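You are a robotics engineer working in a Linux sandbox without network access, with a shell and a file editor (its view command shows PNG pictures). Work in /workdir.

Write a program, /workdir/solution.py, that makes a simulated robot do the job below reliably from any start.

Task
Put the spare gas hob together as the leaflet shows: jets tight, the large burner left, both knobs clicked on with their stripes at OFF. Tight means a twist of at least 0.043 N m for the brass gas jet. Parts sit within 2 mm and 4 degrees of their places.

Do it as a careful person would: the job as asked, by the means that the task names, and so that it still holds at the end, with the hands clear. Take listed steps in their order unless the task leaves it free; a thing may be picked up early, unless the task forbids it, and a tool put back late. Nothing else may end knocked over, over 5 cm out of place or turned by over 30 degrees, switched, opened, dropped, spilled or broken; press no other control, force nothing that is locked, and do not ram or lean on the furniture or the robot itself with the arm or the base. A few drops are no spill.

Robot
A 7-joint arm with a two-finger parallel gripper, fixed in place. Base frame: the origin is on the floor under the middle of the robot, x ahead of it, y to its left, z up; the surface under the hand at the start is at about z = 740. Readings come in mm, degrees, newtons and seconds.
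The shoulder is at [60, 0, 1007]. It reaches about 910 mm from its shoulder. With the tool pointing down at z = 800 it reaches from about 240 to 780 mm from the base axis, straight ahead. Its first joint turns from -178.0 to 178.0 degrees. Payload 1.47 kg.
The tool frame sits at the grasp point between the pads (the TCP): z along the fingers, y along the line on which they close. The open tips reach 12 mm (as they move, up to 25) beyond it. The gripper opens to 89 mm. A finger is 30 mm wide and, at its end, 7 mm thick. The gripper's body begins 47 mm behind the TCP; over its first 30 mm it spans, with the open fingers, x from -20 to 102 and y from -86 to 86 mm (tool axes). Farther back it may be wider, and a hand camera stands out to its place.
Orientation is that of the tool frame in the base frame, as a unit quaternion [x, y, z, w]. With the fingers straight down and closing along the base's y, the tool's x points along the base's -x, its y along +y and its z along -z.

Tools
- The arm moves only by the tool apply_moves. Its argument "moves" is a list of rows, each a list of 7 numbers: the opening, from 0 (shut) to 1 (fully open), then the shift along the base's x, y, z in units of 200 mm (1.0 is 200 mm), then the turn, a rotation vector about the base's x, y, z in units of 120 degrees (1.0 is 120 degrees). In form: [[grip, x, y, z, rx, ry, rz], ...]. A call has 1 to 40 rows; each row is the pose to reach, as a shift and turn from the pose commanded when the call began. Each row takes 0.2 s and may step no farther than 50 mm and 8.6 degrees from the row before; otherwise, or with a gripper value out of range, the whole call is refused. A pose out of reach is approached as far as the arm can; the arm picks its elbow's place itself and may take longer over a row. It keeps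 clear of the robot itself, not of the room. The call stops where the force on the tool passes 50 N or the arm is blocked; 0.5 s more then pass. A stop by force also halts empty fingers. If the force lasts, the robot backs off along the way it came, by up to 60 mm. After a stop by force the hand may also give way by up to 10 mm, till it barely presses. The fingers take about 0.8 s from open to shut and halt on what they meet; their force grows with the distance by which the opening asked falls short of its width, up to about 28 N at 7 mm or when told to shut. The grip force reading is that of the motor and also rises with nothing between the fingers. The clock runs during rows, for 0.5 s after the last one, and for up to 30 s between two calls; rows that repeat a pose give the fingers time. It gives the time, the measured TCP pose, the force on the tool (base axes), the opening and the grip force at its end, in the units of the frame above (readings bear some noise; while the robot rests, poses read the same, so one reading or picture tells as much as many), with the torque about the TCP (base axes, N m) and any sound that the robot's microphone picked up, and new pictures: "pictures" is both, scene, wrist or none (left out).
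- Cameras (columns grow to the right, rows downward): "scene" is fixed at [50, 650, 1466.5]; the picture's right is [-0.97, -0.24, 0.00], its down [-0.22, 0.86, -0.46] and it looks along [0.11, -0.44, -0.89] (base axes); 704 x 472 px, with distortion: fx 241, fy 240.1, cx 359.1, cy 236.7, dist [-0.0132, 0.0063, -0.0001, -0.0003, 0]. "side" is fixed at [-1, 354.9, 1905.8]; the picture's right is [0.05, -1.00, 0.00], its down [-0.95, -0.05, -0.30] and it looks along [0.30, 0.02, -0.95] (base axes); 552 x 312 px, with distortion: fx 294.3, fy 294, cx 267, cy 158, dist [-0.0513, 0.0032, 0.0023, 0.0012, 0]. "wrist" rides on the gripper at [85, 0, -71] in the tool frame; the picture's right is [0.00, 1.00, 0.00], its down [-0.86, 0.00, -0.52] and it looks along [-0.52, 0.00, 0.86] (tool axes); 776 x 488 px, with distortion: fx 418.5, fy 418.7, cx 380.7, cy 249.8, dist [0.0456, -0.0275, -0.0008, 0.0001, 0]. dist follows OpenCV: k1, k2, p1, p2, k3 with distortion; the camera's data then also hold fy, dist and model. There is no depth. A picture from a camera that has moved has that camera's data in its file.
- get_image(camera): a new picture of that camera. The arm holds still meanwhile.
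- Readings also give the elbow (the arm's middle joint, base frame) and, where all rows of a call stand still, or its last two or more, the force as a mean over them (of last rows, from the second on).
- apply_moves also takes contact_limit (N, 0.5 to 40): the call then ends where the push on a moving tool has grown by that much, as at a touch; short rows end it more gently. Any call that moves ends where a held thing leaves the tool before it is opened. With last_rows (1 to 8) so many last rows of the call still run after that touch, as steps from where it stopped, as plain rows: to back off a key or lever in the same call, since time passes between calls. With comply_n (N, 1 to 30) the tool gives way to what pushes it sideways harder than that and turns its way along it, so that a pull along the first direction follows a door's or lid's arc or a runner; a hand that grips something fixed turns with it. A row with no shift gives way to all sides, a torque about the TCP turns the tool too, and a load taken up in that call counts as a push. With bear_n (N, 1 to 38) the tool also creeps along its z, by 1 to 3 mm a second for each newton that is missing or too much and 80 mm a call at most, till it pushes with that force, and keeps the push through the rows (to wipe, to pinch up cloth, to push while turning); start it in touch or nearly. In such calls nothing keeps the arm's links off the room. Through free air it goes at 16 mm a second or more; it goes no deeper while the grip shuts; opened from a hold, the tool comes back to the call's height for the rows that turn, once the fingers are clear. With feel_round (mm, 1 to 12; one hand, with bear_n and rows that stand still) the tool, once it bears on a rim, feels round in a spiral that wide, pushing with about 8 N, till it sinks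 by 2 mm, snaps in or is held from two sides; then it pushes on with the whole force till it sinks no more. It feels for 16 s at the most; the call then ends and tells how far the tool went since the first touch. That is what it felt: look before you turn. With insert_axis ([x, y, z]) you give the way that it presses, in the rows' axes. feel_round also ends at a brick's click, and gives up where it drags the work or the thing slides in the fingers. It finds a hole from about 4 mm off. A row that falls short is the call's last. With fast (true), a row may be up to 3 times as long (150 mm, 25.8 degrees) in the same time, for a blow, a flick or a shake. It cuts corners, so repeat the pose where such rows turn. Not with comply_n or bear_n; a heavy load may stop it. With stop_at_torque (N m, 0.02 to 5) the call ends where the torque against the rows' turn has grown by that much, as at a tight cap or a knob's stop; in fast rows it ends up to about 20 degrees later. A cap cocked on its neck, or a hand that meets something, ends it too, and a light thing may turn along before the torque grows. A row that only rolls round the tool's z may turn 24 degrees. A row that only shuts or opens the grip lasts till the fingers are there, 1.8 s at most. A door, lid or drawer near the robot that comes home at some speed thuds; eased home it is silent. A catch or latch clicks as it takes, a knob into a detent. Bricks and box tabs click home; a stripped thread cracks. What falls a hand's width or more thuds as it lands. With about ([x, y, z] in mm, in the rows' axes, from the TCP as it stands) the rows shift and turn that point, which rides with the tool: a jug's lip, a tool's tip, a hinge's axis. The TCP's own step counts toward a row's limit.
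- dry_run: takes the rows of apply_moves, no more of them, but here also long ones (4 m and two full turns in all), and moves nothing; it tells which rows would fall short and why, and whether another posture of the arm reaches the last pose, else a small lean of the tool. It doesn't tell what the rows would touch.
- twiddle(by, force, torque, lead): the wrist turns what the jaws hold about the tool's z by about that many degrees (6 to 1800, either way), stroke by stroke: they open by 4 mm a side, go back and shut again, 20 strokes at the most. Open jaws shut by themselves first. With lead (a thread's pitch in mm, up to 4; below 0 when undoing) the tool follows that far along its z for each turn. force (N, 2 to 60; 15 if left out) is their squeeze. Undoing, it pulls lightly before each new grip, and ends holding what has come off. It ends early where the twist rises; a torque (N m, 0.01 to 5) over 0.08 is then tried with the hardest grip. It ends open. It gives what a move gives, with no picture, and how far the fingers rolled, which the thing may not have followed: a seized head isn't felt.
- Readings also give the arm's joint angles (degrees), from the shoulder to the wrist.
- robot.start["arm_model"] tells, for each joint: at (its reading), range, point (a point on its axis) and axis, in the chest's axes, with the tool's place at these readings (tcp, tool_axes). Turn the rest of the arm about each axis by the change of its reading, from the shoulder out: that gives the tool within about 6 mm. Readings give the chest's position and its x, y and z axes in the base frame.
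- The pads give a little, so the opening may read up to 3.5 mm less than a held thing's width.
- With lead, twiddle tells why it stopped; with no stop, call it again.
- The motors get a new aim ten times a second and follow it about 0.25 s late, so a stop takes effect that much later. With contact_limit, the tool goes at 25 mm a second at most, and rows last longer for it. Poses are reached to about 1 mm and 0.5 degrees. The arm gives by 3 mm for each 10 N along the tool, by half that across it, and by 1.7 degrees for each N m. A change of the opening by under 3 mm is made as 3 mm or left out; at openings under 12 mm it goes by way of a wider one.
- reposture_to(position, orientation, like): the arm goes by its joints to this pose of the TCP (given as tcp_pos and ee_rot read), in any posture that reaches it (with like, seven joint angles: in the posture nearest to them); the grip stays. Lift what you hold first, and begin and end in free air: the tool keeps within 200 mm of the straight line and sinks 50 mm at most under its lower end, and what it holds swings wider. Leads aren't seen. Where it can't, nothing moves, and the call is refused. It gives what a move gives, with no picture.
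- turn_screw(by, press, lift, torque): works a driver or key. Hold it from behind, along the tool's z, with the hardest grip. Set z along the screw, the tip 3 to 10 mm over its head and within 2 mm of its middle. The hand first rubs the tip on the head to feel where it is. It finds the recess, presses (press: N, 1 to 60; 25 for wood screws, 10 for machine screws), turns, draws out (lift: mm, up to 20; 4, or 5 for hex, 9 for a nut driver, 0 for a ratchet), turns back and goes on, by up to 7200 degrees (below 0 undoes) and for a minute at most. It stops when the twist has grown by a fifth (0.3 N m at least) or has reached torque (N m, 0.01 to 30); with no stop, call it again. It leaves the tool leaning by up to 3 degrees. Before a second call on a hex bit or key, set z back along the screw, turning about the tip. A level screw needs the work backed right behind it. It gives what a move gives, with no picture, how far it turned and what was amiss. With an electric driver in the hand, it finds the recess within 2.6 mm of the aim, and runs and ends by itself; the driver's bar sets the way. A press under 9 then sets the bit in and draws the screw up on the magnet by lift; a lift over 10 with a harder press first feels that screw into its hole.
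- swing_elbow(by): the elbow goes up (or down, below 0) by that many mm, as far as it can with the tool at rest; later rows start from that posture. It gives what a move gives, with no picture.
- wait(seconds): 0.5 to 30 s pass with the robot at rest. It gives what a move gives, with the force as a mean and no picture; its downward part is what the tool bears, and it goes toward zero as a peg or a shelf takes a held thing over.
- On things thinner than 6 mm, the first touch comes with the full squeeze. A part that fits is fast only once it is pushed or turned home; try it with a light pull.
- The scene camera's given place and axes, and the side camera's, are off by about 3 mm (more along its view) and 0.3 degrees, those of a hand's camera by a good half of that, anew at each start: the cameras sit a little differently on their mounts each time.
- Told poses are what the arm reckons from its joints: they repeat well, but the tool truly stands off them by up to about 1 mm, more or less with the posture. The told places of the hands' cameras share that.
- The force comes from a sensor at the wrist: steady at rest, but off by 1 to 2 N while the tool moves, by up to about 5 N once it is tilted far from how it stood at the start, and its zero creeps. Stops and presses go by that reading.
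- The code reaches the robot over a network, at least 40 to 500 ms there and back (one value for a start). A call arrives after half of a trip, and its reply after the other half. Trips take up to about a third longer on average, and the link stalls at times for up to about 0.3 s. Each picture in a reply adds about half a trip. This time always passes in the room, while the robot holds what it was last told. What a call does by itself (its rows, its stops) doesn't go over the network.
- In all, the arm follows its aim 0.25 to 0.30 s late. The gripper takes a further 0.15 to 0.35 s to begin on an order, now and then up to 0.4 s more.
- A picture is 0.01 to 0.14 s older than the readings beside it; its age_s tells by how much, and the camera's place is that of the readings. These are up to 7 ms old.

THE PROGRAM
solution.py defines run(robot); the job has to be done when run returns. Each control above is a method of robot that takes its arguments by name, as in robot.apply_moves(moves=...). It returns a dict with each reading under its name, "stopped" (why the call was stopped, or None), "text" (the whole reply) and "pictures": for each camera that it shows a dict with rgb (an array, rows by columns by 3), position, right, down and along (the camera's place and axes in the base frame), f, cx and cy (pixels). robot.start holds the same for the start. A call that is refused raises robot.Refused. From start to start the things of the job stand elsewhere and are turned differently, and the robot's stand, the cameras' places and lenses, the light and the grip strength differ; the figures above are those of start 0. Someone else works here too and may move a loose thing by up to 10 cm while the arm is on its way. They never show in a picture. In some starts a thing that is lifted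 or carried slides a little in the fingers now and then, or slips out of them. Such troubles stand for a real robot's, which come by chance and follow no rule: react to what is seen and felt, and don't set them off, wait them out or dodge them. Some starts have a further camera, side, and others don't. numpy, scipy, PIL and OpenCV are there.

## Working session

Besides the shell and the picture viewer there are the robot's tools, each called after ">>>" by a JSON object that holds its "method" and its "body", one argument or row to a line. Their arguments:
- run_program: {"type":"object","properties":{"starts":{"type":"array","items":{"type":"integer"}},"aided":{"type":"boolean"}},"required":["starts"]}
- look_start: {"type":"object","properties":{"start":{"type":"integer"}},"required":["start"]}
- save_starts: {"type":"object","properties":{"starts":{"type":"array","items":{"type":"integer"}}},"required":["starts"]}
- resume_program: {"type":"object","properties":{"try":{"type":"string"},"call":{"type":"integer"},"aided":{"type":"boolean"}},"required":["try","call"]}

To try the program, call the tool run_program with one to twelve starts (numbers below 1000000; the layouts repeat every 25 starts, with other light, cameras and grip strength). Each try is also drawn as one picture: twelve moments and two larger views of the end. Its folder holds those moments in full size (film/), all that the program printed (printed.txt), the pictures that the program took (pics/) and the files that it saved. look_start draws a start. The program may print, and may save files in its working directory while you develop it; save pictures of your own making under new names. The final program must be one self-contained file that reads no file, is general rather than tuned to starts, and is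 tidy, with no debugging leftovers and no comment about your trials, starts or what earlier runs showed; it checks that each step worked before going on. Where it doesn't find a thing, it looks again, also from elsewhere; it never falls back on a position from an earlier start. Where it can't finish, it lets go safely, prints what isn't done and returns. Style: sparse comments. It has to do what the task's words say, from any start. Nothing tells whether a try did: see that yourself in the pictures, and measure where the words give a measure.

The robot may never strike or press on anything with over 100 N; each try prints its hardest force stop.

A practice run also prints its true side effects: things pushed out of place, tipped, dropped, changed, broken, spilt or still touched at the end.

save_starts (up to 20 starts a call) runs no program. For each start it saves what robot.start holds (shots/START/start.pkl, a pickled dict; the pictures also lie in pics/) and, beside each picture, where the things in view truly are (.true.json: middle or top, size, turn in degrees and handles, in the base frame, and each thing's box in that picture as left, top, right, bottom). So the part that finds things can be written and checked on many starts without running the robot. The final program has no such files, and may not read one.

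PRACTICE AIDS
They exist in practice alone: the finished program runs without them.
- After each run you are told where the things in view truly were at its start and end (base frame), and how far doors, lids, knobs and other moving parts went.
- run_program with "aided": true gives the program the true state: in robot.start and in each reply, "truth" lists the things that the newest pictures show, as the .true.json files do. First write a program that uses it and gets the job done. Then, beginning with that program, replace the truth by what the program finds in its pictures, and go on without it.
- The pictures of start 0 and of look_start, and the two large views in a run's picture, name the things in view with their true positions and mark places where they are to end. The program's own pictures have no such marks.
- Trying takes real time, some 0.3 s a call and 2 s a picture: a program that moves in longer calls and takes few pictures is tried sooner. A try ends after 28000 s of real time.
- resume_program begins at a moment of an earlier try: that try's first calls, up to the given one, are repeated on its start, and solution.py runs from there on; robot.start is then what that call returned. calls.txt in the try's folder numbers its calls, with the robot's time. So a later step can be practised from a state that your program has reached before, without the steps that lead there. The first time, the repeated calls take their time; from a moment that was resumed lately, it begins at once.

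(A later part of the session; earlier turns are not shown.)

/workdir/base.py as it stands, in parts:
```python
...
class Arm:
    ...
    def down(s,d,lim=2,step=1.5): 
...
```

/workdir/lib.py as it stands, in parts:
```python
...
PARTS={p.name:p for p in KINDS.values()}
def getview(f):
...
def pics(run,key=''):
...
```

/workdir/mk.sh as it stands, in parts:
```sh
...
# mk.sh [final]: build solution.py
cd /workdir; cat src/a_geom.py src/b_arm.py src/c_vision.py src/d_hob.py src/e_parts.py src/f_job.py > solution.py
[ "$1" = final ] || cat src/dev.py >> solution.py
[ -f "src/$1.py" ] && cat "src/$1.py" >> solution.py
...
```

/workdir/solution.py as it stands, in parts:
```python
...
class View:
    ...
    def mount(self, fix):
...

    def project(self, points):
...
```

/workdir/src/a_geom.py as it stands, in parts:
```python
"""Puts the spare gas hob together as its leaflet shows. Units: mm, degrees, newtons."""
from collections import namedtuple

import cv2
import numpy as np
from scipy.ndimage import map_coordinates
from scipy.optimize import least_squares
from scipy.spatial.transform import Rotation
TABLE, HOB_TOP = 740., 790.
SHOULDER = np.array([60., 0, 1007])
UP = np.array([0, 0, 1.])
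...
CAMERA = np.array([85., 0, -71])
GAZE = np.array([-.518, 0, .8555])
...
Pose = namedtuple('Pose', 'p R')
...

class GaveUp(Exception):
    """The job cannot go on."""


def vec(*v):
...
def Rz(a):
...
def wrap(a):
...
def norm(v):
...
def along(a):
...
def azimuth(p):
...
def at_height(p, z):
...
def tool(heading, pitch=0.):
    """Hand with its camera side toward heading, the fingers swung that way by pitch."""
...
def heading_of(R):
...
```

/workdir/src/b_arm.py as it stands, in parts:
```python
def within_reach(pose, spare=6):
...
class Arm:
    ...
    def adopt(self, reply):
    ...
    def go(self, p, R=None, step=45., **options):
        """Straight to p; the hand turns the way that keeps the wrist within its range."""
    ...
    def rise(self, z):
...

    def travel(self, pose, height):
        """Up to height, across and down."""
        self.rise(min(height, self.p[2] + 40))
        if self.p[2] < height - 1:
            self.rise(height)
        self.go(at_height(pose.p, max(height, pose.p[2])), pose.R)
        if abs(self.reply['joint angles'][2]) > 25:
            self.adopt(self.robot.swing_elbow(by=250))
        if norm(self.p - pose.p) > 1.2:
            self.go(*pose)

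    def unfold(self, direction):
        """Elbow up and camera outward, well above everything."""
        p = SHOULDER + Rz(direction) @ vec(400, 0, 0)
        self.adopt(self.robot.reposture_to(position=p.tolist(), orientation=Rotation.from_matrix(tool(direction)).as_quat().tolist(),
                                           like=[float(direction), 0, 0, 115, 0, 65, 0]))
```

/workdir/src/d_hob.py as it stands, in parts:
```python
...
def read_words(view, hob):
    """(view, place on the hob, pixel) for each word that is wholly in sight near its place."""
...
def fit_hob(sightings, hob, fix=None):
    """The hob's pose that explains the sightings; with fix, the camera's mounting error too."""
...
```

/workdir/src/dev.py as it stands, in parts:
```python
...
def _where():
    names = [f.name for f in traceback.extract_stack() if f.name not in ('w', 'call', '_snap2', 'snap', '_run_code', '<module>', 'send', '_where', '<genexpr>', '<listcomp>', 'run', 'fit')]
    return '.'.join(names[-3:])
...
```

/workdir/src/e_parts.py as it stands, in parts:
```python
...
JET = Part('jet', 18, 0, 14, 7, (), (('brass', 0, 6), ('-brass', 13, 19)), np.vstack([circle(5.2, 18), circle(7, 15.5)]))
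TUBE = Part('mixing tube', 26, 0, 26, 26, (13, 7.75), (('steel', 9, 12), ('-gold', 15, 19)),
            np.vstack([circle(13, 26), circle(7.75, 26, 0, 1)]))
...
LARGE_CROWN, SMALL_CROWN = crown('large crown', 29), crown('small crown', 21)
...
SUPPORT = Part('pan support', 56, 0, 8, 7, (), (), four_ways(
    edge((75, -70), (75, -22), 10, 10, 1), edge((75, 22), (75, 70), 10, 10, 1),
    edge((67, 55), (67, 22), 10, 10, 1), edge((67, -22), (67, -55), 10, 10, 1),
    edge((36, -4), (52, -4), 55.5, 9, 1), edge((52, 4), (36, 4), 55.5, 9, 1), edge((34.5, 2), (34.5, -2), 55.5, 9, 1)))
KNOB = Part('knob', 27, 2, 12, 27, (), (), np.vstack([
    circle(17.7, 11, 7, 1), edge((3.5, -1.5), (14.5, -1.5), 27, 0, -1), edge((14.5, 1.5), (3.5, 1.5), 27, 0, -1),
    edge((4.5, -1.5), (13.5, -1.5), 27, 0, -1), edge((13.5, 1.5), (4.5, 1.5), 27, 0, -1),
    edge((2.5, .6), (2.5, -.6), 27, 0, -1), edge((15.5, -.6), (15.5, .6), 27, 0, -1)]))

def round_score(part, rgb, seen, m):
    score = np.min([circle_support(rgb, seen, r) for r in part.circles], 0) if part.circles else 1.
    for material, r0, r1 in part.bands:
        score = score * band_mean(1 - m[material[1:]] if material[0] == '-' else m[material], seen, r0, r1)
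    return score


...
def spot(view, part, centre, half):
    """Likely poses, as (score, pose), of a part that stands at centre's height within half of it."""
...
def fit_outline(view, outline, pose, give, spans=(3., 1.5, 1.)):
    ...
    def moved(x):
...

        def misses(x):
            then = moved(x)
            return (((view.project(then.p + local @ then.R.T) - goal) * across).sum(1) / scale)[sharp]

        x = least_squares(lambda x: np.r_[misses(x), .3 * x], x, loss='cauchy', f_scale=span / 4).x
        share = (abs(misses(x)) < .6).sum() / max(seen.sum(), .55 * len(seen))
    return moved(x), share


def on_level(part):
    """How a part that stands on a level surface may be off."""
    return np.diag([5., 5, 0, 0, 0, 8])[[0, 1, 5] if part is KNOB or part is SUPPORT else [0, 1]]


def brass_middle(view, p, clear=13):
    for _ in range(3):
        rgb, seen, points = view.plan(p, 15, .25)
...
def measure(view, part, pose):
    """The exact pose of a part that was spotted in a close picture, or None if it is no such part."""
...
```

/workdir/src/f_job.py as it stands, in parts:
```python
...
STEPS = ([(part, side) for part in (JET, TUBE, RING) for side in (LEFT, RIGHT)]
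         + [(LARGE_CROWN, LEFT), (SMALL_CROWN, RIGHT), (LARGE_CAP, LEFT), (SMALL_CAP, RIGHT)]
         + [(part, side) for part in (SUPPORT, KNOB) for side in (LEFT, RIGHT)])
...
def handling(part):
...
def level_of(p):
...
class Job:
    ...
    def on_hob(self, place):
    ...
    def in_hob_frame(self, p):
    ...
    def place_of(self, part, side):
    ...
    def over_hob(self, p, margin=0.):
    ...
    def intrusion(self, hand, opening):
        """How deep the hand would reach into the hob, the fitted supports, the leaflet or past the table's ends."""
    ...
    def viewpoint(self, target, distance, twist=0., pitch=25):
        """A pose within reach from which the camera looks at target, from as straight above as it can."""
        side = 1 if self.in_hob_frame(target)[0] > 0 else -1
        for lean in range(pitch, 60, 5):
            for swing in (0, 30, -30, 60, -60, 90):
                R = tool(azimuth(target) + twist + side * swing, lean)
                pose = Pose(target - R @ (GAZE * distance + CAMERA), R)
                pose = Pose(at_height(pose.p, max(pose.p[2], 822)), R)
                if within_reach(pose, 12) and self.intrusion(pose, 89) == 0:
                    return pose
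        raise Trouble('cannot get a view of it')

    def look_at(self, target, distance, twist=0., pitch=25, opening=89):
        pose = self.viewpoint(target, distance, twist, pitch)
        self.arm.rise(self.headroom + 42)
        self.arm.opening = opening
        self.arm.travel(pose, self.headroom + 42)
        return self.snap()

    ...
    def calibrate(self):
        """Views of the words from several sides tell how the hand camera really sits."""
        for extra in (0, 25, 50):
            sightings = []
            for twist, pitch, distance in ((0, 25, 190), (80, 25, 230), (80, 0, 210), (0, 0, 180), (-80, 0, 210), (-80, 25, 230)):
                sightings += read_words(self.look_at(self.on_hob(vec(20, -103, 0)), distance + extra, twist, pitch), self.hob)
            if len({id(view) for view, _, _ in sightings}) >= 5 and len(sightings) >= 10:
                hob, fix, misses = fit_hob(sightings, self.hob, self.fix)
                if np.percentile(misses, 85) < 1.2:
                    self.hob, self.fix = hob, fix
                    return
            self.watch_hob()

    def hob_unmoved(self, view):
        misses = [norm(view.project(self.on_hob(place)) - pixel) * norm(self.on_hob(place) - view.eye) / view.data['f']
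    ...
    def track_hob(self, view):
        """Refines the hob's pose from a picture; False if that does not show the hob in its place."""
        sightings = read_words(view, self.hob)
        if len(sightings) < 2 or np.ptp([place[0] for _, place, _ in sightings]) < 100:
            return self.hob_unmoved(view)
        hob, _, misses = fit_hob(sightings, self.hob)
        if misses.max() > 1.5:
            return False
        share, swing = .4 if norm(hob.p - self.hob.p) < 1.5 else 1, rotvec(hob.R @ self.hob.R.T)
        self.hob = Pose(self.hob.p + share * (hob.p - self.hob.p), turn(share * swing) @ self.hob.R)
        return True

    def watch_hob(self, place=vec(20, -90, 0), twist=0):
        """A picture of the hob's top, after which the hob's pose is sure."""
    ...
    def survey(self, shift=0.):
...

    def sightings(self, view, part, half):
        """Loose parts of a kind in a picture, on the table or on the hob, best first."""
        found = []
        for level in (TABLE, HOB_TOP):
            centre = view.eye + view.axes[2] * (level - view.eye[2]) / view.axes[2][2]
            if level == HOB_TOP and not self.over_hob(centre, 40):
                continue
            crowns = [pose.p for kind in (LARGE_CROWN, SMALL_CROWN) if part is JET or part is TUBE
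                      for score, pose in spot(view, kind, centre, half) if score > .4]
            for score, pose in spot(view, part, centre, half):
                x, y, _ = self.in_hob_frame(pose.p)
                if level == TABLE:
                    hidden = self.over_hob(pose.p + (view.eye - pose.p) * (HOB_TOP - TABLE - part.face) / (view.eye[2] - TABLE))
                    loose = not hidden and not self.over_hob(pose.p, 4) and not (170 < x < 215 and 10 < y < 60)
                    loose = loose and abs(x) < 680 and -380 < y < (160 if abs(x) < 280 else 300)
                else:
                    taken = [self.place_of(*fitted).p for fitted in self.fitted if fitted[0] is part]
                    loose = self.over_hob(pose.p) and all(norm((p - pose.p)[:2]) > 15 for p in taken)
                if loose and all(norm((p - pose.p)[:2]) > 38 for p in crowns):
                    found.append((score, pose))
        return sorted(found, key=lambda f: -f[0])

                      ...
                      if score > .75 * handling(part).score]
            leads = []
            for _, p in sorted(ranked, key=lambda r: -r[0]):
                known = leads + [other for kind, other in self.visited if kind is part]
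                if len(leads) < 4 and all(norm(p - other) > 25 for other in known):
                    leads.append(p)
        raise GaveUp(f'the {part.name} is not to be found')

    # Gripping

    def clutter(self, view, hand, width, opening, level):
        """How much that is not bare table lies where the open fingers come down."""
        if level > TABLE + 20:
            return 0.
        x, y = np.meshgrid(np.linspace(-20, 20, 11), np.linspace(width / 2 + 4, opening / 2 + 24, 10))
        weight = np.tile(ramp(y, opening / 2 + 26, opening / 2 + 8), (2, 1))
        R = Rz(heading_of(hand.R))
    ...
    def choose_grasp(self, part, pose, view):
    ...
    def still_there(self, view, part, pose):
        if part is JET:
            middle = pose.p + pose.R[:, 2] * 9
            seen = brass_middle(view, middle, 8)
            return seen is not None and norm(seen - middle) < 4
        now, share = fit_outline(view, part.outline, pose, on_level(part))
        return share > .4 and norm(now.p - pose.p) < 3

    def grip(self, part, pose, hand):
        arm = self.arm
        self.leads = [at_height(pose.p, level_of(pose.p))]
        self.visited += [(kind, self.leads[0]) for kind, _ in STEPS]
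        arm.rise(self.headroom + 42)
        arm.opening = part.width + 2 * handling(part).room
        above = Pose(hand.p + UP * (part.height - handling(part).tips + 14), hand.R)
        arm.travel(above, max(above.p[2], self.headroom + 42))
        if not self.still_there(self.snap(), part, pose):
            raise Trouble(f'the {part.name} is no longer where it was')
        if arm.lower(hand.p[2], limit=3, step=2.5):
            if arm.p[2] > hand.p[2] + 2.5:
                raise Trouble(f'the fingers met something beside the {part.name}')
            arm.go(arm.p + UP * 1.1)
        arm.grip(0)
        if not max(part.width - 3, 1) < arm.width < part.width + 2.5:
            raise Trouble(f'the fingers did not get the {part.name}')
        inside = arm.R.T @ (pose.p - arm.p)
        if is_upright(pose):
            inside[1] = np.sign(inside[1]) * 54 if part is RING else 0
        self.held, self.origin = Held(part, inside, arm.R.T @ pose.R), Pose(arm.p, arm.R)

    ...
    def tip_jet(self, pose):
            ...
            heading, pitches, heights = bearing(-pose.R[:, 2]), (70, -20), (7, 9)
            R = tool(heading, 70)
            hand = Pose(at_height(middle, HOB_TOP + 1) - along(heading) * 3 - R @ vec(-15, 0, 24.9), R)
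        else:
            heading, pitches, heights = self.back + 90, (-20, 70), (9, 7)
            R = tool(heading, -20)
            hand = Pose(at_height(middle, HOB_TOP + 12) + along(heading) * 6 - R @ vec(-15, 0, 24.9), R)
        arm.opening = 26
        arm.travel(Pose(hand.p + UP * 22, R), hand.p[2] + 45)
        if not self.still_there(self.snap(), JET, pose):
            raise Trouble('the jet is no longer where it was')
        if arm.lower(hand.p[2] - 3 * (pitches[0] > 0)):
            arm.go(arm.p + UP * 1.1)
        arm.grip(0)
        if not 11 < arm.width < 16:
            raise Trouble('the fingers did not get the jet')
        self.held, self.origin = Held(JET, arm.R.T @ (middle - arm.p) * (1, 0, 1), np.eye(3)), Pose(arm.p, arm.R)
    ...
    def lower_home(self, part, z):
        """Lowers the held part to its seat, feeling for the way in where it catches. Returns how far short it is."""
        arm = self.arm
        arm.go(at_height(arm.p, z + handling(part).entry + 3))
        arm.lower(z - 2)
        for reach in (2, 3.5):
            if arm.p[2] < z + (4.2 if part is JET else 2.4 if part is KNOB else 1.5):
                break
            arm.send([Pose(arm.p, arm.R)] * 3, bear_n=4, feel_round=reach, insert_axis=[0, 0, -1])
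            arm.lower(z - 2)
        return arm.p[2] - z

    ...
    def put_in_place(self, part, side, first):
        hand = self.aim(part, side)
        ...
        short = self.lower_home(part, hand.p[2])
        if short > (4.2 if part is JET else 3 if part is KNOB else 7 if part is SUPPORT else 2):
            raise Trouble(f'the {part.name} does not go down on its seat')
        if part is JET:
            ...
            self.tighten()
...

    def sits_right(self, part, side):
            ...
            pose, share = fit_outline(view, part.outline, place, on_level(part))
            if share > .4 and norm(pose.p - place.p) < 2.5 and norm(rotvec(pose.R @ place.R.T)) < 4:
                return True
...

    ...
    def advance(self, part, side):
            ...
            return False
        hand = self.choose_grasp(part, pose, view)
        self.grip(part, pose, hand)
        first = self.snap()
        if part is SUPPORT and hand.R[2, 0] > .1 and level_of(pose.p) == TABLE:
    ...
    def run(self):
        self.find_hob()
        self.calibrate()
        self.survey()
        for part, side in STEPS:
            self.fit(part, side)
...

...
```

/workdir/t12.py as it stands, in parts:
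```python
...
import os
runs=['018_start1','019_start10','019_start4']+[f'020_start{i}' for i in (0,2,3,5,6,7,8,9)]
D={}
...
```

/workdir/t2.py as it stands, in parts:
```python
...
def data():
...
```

```bash
cd /workdir && cat > jlib.py <<'E'
import glob,json,pickle,time,sys
exec(''.join(open(f'/workdir/src/{n}.py').read() for n in ('a_geom','b_arm','c_vision','d_hob','e_parts','f_job')))
exec(open('/workdir/lib.py').read().split('\n',2)[2])
class Stub:
    start=dict(width=89,tcp_pos=[450,0,1093],ee_rot=[0,1,0,0],pictures={})
def job_at(v):
    j=Job(Stub()); j.hob=v.hob; j.fix=v.d['fix']; j.fitted=[(PARTS[n],s) for n,s in v.d['fitted']]; return j
E
cat > t14.py <<'E'
from jlib import *
vs=[getview(f'runs/020_start6/v{n:04d}.pkl') for n in (488,490,492,494,496,498)]
j=job_at(vs[0])
for v in vs:
    for s,p in j.sightings(v,KNOB,320):
        try: j.viewpoint(p.p,185); ok='ok'
        except Trouble: ok='NOVIEW'
        print(v.n,round(s,2),j.in_hob_frame(p.p).round(),round(norm((p.p-SHOULDER)[:2])),ok)
vs=[getview(f) for f in pics('020_start3','survey')][:6]
j=job_at(vs[0])
for v in vs:
    for s,p in j.sightings(v,JET,320):
        try: j.viewpoint(p.p,185); ok='ok'
        except Trouble: ok='NOVIEW'
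        print(v.n,round(s,2),j.in_hob_frame(p.p).round(),round(norm((p.p-SHOULDER)[:2])),ok)
E
python3 t14.py; grep -n -B8 'locate_hob True \[539.4, 450.6' runs/020_start2/log.txt | cut -c1-150; grep -c 'examine.*None' runs/020*/log.txt;  grep -c 'hob_unmoved False' runs/020*/log.txt
```

```text
0488 0.3 [-444. -317.  -50.] 573 ok
0488 0.3 [-664. -238.  -50.] 798 ok
0488 0.29 [-633. -289.  -50.] 745 ok
0488 0.29 [-633. -257.  -50.] 762 ok
0488 0.29 [-633. -209.  -50.] 788 ok
0492 0.36 [ 203. -250.  -50.] 456 ok
0492 0.32 [ 318. -318.  -50.] 462 ok
0494 0.32 [ 513. -318.  -50.] 609 ok
0494 0.28 [ 577. -306.  -50.] 669 ok
0494 0.28 [ 559. -319.  -50.] 647 ok
0496 0.33 [ 629. -260.  -50.] 738 ok
0496 0.32 [204. 155. -50.] 841 ok
0496 0.31 [ 642. -247.  -50.] 755 ok
0498 0.77 [-139.   -1.    0.] 680 ok
0498 0.67 [143.  62.   0.] 737 ok
0498 0.67 [-30.  -1.   0.] 664 ok
0498 0.63 [33. 23.  0.] 687 ok
0498 0.62 [64. 53.  0.] 718 ok
0498 0.6 [-80. -99.   0.] 572 ok
0017 0.38 [-655. -147.  -50.] 899 ok
0019 0.28 [-632. -196.  -50.] 851 ok
0021 0.75 [-436. -149.  -50.] 736 ok
0023 0.99 [ 124. -260.  -50.] 441 ok
0023 0.77 [  36. -246.  -50.] 451 ok
0023 0.36 [ 161. -314.  -50.] 396 ok
0023 0.35 [ 146. -329.  -50.] 377 ok
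0025 0.57 [ 644. -302.  -50.] 706 ok
0025 0.56 [ 648. -241.  -50.] 745 ok
0025 0.52 [ 652. -190.  -50.] 781 ok
0025 0.49 [ 636. -344.  -50.] 678 ok
0025 0.45 [ 584. -339.  -50.] 636 ok
0025 0.33 [ 533. -335.  -50.] 597 ok
0027 0.78 [664.  26. -50.] 943 NOVIEW
0027 0.72 [659. -50. -50.] 882 ok
572-455 put_in_place.let_go.grip t 976.0 [573.5, 358.7, 859.3] F [1.3, -0.1, 0.5] Mz 0.04 w 17.7 q [25, 36, 12, 86, -8, 58, -6] 
573-456 look_at.rise.go t 977.1 [573.1, 359.0, 887.4] F [1.1, -0.2, 0.3] Mz 0.04 w 17.7 q [25, 34, 13, 84, -8, 62, -6] 
574-457 look_at.travel.go t 978.8 [496.9, 352.1, 929.1] F [1.0, -0.1, 0.2] Mz 0.08 w 3.1 q [24, 6, 15, 126, -4, 23, 3] 
575-458 PIC sits_right.watch_hob.look_at
576-## hob_unmoved False 0
577-## track_hob False 0 [539.4, 450.6, 790.0] -43.97 err [-0.5, -1.2] 1.03
578-459 look_at.travel.go t 981.0 [469.6, 351.4, 938.0] F [0.8, -0.5, 0.0] Mz 0.09 w 88.4 q [24, 1, 16, 130, -1, 23, 1] 
579-460 PIC watch_hob.locate_hob.look_at
580:## locate_hob True [539.4, 450.6, 790.0] -43.93 err [-0.5, -1.1] 1.07
runs/020_start0/log.txt:0
runs/020_start2/log.txt:3
runs/020_start3/log.txt:1
runs/020_start5/log.txt:4
runs/020_start6/log.txt:10
runs/020_start7/log.txt:1
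runs/020_start8/log.txt:1
runs/020_start9/log.txt:1
runs/020_start0/log.txt:6
runs/020_start2/log.txt:11
runs/020_start3/log.txt:6
runs/020_start5/log.txt:7
runs/020_start6/log.txt:4
runs/020_start7/log.txt:5
runs/020_start8/log.txt:6
runs/020_start9/log.txt:10
```

```bash
cd /workdir && cat > t15.py <<'E'
from jlib import *
import os
runs=['018_start1','019_start10','019_start4']+[f'020_start{i}' for i in (0,2,3,5,6,7,8,9)]
which=[PARTS[n] for n in sys.argv[1:]] or list(PARTS.values())
order=[p.name for p,_ in STEPS]
for r in runs:
    vs=[getview(f) for f in pics(r+'/' if 0 else r,'survey')][:6]; j=job_at(vs[0]); out=[]
    T={(t['name'],tuple(t['centre'])) for v in vs for t in v.d['T'] if t['name'] in KINDS}
    for part in which:
        true=[np.array(c) for n,c in T if KINDS[n] is part]
        gone=[np.array(c) for n,c in T if order.index(KINDS[n].name)<order.index(part.name)]
        F=sorted([(s,p.p) for v in vs for s,p in j.sightings(v,part,320)],key=lambda f:-f[0])
        F=[(s,p) for s,p in F if all(norm((p-g)[:2])>25 for g in gone)]
        ts=[max([s for s,p in F if norm((p-c)[:2])<20]+[0]) for c in true]
        fs=[(s,p) for s,p in F if all(norm((p-c)[:2])>=20 for c in true)]
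        out.append(f"{part.name.split()[0][0]}{part.name.split()[-1][:3]} {'/'.join(f'{100*s:.0f}' for s in ts)}"+(f' f{100*fs[0][0]:.0f}'+(str(j.in_hob_frame(fs[0][1]).round().astype(int)[:2].tolist()).replace(' ','') if fs[0][0]>min(ts)-.1 else '') if fs else ''))
    print(r,' | '.join(out))
E
time python3 t15.py
```

```text
018_start1 jjet 73/100 | mtub 96/97 f31 | drin 98/97 f29 | lcro 78 | scro 64 | lcap 90 f35 | scap 89 f67 | psup 91/85 f47 | kkno 80/56 f39
019_start10 jjet 92/83 f49 | mtub 30/97 | drin 97/98 f25 | lcro 80 | scro 77 | lcap 79 f35 | scap 93 f65 | psup 85/86 f40 | kkno 73/87 f39
019_start4 jjet 100/94 f75 | mtub 97/97 | drin 97/97 f28 | lcro 76 | scro 69 | lcap 92 f36 | scap 91 f59 | psup 84/87 f43 | kkno 89/78 f39
020_start0 jjet 70/96 f51 | mtub 96/91 | drin 97/98 f28 | lcro 79 | scro 68 | lcap 88 f53 | scap 94 f57 | psup 83/86 f45 | kkno 42/47 f39[-630,-77]
020_start2 jjet 100/100 f73 | mtub 97/97 | drin 98/97 f30 | lcro 73 | scro 82 | lcap 91 f74 | scap 93 f61 | psup 85/85 f45 | kkno 52/42 f40[320,-257]
020_start3 jjet 77/99 f78[664,26] | mtub 97/96 | drin 96/98 f25 | lcro 79 | scro 83 | lcap 83 f32 | scap 91 f56 | psup 89/87 f49 | kkno 73/89 f55
020_start5 jjet 93/71 f45 | mtub 92/97 | drin 97/97 f30 | lcro 76 | scro 80 | lcap 87 f32 | scap 90 f63 | psup 89/83 f46 | kkno 96/66 f38
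020_start6 jjet 66/99 f58[637,62] | mtub 98/81 | drin 97/98 f26 | lcro 78 | scro 81 | lcap 91 f69 | scap 89 f57 | psup 87/80 f41 | kkno 45/73 f39[298,-295]
020_start7 jjet 99/98 f44 | mtub 97/96 | drin 97/97 f30 | lcro 50 | scro 64 | lcap 81 f56 | scap 94 f58 | psup 83/86 f48 | kkno 68/67 f47
020_start8 jjet 93/100 f81 | mtub 98/95 | drin 97/98 f27 | lcro 87 f28 | scro 66 | lcap 91 f32 | scap 86 f60 | psup 85/86 f51 | kkno 65/89 f44
020_start9 jjet 100/72 f65[664,13] | mtub 93/96 | drin 98/96 | lcro 86 | scro 80 | lcap 92 f35 | scap 90 f63 | psup 86/88 f45 | kkno 82/79 f56
real	6m47.562s
user	6m40.864s
sys	0m9.170s
```

```bash
cd /workdir
python3 - <<'E'
def rep(a,b,n=1):
    global s
    assert s.count(a)==n,(s.count(a),a)
    s=s.replace(a,b)
def between(a,b,new):
    global s
    i=s.index(a); j=s.index(b,i)
    s=s[:i]+new+s[j:]
s=open('src/d_hob.py').read()
s=s[:s.index("    def misses(x):\n        pose, out")]+'''    def misses(x):
        pose, out = moved(x), []
        for view, place, pixel in sightings:
            if fix is not None:
                view.mount(x[3:])
            point = pose.p + pose.R @ place
            out.append((view.project(point) - pixel) * norm(point - view.eye) / view.data['f'])
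        return np.array(out)

    def cost(x):
        off = misses(x).ravel()
        return np.r_[off / (1 + (off / .6) ** 2) ** .25, x[2] * .02, x[3:6] * .1, x[6:]]

    x = least_squares(cost, np.r_[0, 0, 0, fix if fix is not None else []]).x
    return moved(x), x[3:], norm(misses(x))
'''
open('src/d_hob.py','w').write(s)

s=open('src/e_parts.py').read()
rep('''

def round_score(''','''KNOB_FROM_AFAR = KNOB._replace(face=14, bands=(('black', 0, 15), ('-black', 23, 28)))


def round_score(''')
open('src/e_parts.py','w').write(s)

s=open('src/b_arm.py').read()
between("    def travel(","    def unfold(",'''    def travel(self, pose, height, empty=False):
        """Up to height, across and down."""
        self.rise(min(height, self.p[2] + 40))
        self.rise(height)
        self.go(at_height(pose.p, max(height, pose.p[2])), pose.R)
        joints = self.reply['joint angles']
        if empty and abs(joints[2]) > 50:
            self.rise(height + 60)
            twist = wrap(heading_of(self.R) - azimuth(self.p))
            self.reposture(self.p, self.R, [azimuth(self.p), joints[1], 0, joints[3], 0, joints[5], -twist])
        elif abs(joints[2]) > 25:
            self.adopt(self.robot.swing_elbow(by=250))
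        if norm(self.p - pose.p) > 1.2:
            self.go(*pose)

    def reposture(self, p, R, like):
        try:
            self.adopt(self.robot.reposture_to(position=p.tolist(), orientation=Rotation.from_matrix(R).as_quat().tolist(),
                                               like=[float(angle) for angle in like]))
        except self.robot.Refused:
            self.go(p, R)

''')
s=s[:s.index("        p = SHOULDER + Rz(direction)")]+'''        self.reposture(SHOULDER + along(direction) * 400, tool(direction), [direction, 0, 0, 115, 0, 65, 0])
'''
open('src/b_arm.py','w').write(s)

s=open('src/f_job.py').read()
between("        for lean in range(pitch, 60, 5):","    def look_at(",'''        for extra, lean, swing in product((0, 40, 90), range(pitch, 60, 5), (0, 30, -30, 60, -60, 90)):
            R = tool(azimuth(target) + twist + side * swing, lean)
            p = target - R @ (GAZE * (distance + extra) + CAMERA)
            pose = Pose(at_height(p, max(p[2], 822)), R)
            if within_reach(pose, 12) and self.intrusion(pose, 89) == 0:
                return pose
        raise OutOfSight('the hand finds no place to look from')

''')
rep("self.arm.travel(pose, self.headroom + 42)","self.arm.travel(pose, self.headroom + 42, empty=True)")
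rep("arm.travel(above, max(above.p[2], self.headroom + 42))","arm.travel(above, max(above.p[2], self.headroom + 42), empty=True)")
rep("arm.travel(Pose(hand.p + UP * 22, R), hand.p[2] + 45)","arm.travel(Pose(hand.p + UP * 22, R), hand.p[2] + 45)")
between("        for extra in (0, 25, 50):","            self.watch_hob()",'''        for extra in (0, 25, 50):
            views = [self.look_at(self.on_hob(vec(20, -103, 0)), distance + extra, twist, pitch) for twist, pitch, distance in
                     ((0, 25, 190), (80, 25, 230), (80, 0, 210), (0, 0, 180), (-80, 0, 210), (-80, 25, 230))]
            self.survey()
            readings = [read_words(view, self.hob) for view in views + self.surveyed]
            sightings = sum(readings, [])
            if sum(map(bool, readings[:len(views)])) >= 5 and len(sightings) >= 10:
                hob, fix, misses = fit_hob(sightings, self.hob, self.fix)
                if np.percentile(misses, 80) < 1.5:
                    self.hob, self.fix = hob, fix
                    return
''')
rep("        self.calibrate()\n        self.survey()\n","        self.calibrate()\n")
rep(".4 if norm(hob.p - self.hob.p) < 1.5 else 1",".25 if norm(hob.p - self.hob.p) < 3 else 1")
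between("    def sightings(self","    # Gripping",'''    def is_loose(self, part, p, view):
        """Whether a part that seems to stand at p can be a loose one."""
        x, y, _ = self.in_hob_frame(p)
        if level_of(p) == TABLE:
            hidden = self.over_hob(p + (view.eye - p) * (HOB_TOP - TABLE - part.face) / (view.eye[2] - TABLE))
            return (not hidden and not self.over_hob(p, 4) and not (170 < x < 215 and 10 < y < 60)
                    and abs(x) < 680 and -380 < y < (160 if abs(x) < 280 else 300))
        taken = [self.place_of(kind, side).p for kind, side in self.fitted if kind.name == part.name]
        return self.over_hob(p) and all(norm((other - p)[:2]) > 15 for other in taken)

    def sightings(self, view, part, half, levels):
        """Loose parts of a kind in a picture, as (score, pose)."""
        found = []
        for level in levels:
            centre = view.eye + view.axes[2] * (level - view.eye[2]) / view.axes[2][2]
            if level > TABLE and not self.over_hob(centre, 40):
                continue
            crowns = [pose.p for kind in (LARGE_CROWN, SMALL_CROWN) if part is JET or part is TUBE
                      for score, pose in spot(view, kind, centre, half) if score > .4]
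            found += [(score, pose) for score, pose in spot(view, part, centre, half)
                      if self.is_loose(part, pose.p, view) and all(norm((p - pose.p)[:2]) > 38 for p in crowns)]
        return found

    def examine(self, part, p):
        """Looks closely round p. Returns the part's exact pose and the picture, or None."""
        levels = (TABLE, HOB_TOP, HOB_TOP + part.seat) if part.seat > 5 else (TABLE, HOB_TOP)
        for attempt in range(4):
            distance = {'pan support': 255, 'drip ring': 205}.get(part.name, 185 if level_of(p) == TABLE else 160 + part.seat)
            try:
                view = self.look_at(at_height(p, level_of(p)), distance, twist=35 * (attempt // 2))
            except OutOfSight:
                return None
            found = [(score, pose) for score, pose in self.sightings(view, part, 180, levels) if score > handling(part).score]
            if not found:
                return None
            pose = max(found, key=lambda f: f[0] - norm((f[1].p - p)[:2]) / 100)[1]
            if norm((pose.p - p)[:2]) < 30:
                exact = measure(view, part, pose)
                if exact is not None:
                    return exact, view
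            p = pose.p
        return None

    def ranked_leads(self, part, side):
        """Places not yet visited where the survey shows something like the part, the likeliest first."""
        shape = KNOB_FROM_AFAR if part is KNOB else part
        ranked = [(min(score, .8) + .1 * np.tanh(side * self.in_hob_frame(pose.p)[0] / 200) - .3 * (pose.p[2] > TABLE), pose.p)
                  for view in self.surveyed for score, pose in self.sightings(view, shape, 320, (TABLE, HOB_TOP))
                  if score > .75 * handling(part).score]
        leads = []
        for _, p in sorted(ranked, key=lambda r: -r[0]):
            if all(norm(p - other) > 25 for other in leads + [other for kind, other in self.visited if kind is part]):
                leads.append(p)
        return leads[:6]

    def find(self, part, side):
        """The pose of a loose part of this kind, and a close picture of it."""
        leads, self.leads = self.leads, []
        for search in range(5):
            if search > 1:
                self.survey(shift=(0, 50, -40)[search - 2])
                self.surveyed.append(self.look_at(self.on_hob(vec(0, -30, 0)), 300))
            for p in self.ranked_leads(part, side) if search else leads:
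                self.visited.append((part, p))
                found = self.examine(part, p)
                if found:
                    return found
        raise GaveUp(f'the {part.name} is not to be found')

''')
rep('''        if part is JET:
            middle = pose.p + pose.R[:, 2] * 9
            seen = brass_middle(view, middle, 8)
            return seen is not None and norm(seen - middle) < 4
''','''        if part is JET:
            middle = pose.p + pose.R[:, 2] * 9
            seen = brass_middle(view, middle, 8)
            return seen is not None and norm(seen - middle) < (7 if abs(pose.R[2, 2]) > .9 else 4.5)
''')
rep("if arm.p[2] < z + (4.2 if part is JET else 2.4 if part is KNOB else 1.5):","if arm.p[2] < z + (4.5 if part is JET else 3.5 if part is KNOB else 3):")
rep("if short > (4.2 if part is JET else 3 if part is KNOB else 7 if part is SUPPORT else 2):","if short > (4.5 if part is JET else 3.5 if part is KNOB else 7 if part is SUPPORT else 3):")
rep("if share > .4 and norm(pose.p - place.p) < 2.5 and","if share > .4 and norm(pose.p - place.p) < 3 and")
rep('''        hand = self.choose_grasp(part, pose, view)
        self.grip(part, pose, hand)
''','''        if part is not JET and part is not KNOB and norm(pose.p - self.place_of(part, side).p) < 3:
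            return True
        hand = self.choose_grasp(part, pose, view)
        self.grip(part, pose, hand)
''')
open('src/f_job.py','w').write(s)
s=open('src/a_geom.py').read()
rep("from collections import namedtuple\n","from collections import namedtuple\nfrom itertools import product\n")
rep("from scipy.ndimage import map_coordinates\n","")
rep('''class GaveUp(''','''class OutOfSight(Trouble):
    """The hand camera cannot be brought to look at a place."""


class GaveUp(''')
open('src/a_geom.py','w').write(s)
s=open('src/dev.py').read()
rep("'_snap2', 'snap', '_run_code',","'_snap2', 'snap', '_run_code', '_run_module_as_main',")
open('src/dev.py','w').write(s)
E
./mk.sh; grep -n map_coord solution.py
cat > t16.py <<'E'
from jlib import *
runs=['018_start1','019_start10','019_start4']+[f'020_start{i}' for i in (0,2,3,5,6,7,8,9)]
for r in runs:
    vs=[getview(f) for f in pics(r,'survey')][:6]; j=job_at(vs[0]); j.surveyed=vs
    T={(t['name'],tuple(t['centre'])) for v in vs for t in v.d['T'] if t['name'] in KINDS}
    true=[np.array(c) for n,c in T if KINDS[n] is KNOB]; gone=[np.array(c) for n,c in T if KINDS[n] is not KNOB]
    F=sorted([(s,p.p) for v in vs for s,p in j.sightings(v,KNOB_FROM_AFAR,320,(TABLE,HOB_TOP))],key=lambda f:-f[0])
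    F=[(s,p) for s,p in F if all(norm((p-g)[:2])>25 for g in gone)]
    print(r,[round(max([s for s,p in F if norm((p-c)[:2])<20]+[0]),2) for c in true],[(round(s,2),j.in_hob_frame(p).round().astype(int).tolist()) for s,p in F if all(norm((p-c)[:2])>=20 for c in true)][:3])
E
time python3 t16.py
```

```text
1328 solution.py
018_start1 [np.float32(0.99), np.float32(0.93)] [(np.float32(0.67), [317, 48, -50]), (np.float32(0.66), [313, 71, -50]), (np.float32(0.65), [-312, 89, -50])]
019_start10 [np.float32(0.96), np.float32(0.94)] [(np.float32(0.71), [-344, 52, -50]), (np.float32(0.67), [319, 136, -50]), (np.float32(0.65), [276, 62, -50])]
019_start4 [np.float32(0.92), np.float32(0.95)] [(np.float32(0.7), [295, -68, -50]), (np.float32(0.67), [267, 30, -50]), (np.float32(0.66), [-296, 96, -50])]
020_start0 [np.float32(0.95), np.float32(0.84)] [(np.float32(0.74), [322, -12, -50]), (np.float32(0.68), [-225, 78, -50]), (np.float32(0.67), [-258, 154, -50])]
020_start2 [np.float32(0.97), np.float32(0.97)] [(np.float32(0.74), [-254, -88, -50]), (np.float32(0.72), [344, 64, -50]), (np.float32(0.68), [-209, 2, -50])]
020_start3 [np.float32(0.92), np.float32(0.94)] [(np.float32(0.71), [393, -91, -50]), (np.float32(0.7), [319, -12, -50]), (np.float32(0.69), [244, -87, -50])]
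020_start5 [np.float32(0.97), np.float32(0.8)] [(np.float32(0.7), [-218, 11, -50]), (np.float32(0.66), [-275, -74, -50]), (np.float32(0.65), [259, 48, -50])]
020_start6 [np.float32(0.92), np.float32(0.93)] [(np.float32(0.72), [346, 17, -50]), (np.float32(0.63), [-353, 165, -50]), (np.float32(0.59), [418, -118, -50])]
020_start7 [np.float32(0.94), np.float32(0.93)] [(np.float32(0.71), [283, -121, -50]), (np.float32(0.7), [-239, 12, -50]), (np.float32(0.69), [302, 22, -50])]
020_start8 [np.float32(0.89), np.float32(0.91)] [(np.float32(0.71), [-368, 82, -50]), (np.float32(0.71), [-272, 58, -50]), (np.float32(0.68), [-269, -26, -50])]
020_start9 [np.float32(0.93), np.float32(0.92)] [(np.float32(0.68), [-354, 78, -50]), (np.float32(0.65), [333, 83, -50]), (np.float32(0.64), [-290, -49, -50])]
real	0m13.261s
user	0m12.751s
sys	0m0.982s
```

```bash
cd /workdir && ls && cat mk.sh && wc -l src/*.py solution.py
```

```text
__pycache__
ba.py
base.py
brief.sh
cal0.pkl
caldata.pkl
e1.py
e2.py
e_stand.py
fix1.pkl
fix10.pkl
fix13.pkl
fix3.pkl
hobtrack.py
jlib.py
lay.py
lay2.py
lib.py
m.png
m2.png
mk.sh
pics
runs
shots
solution.py
src
start0
stats.py
t1.py
t10.py
t11.py
t12.py
t13.py
t14.py
t15.py
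t16.py
t2.py
t3.py
t4.py
t5.py
t6.py
t7.py
t8.py
t9.py
vw.py
#!/bin/bash
# mk.sh [final]: build solution.py
cd /workdir; cat src/a_geom.py src/b_arm.py src/c_vision.py src/d_hob.py src/e_parts.py src/f_job.py > solution.py
[ "$1" = final ] || cat src/dev.py >> solution.py
[ -f "src/$1.py" ] && cat "src/$1.py" >> solution.py
python3 -m py_compile solution.py && wc -l solution.py
   100 src/a_geom.py
    97 src/b_arm.py
    90 src/c_vision.py
   105 src/d_hob.py
    84 src/dev.py
   207 src/e_parts.py
   645 src/f_job.py
  1328 solution.py
  2656 total
```

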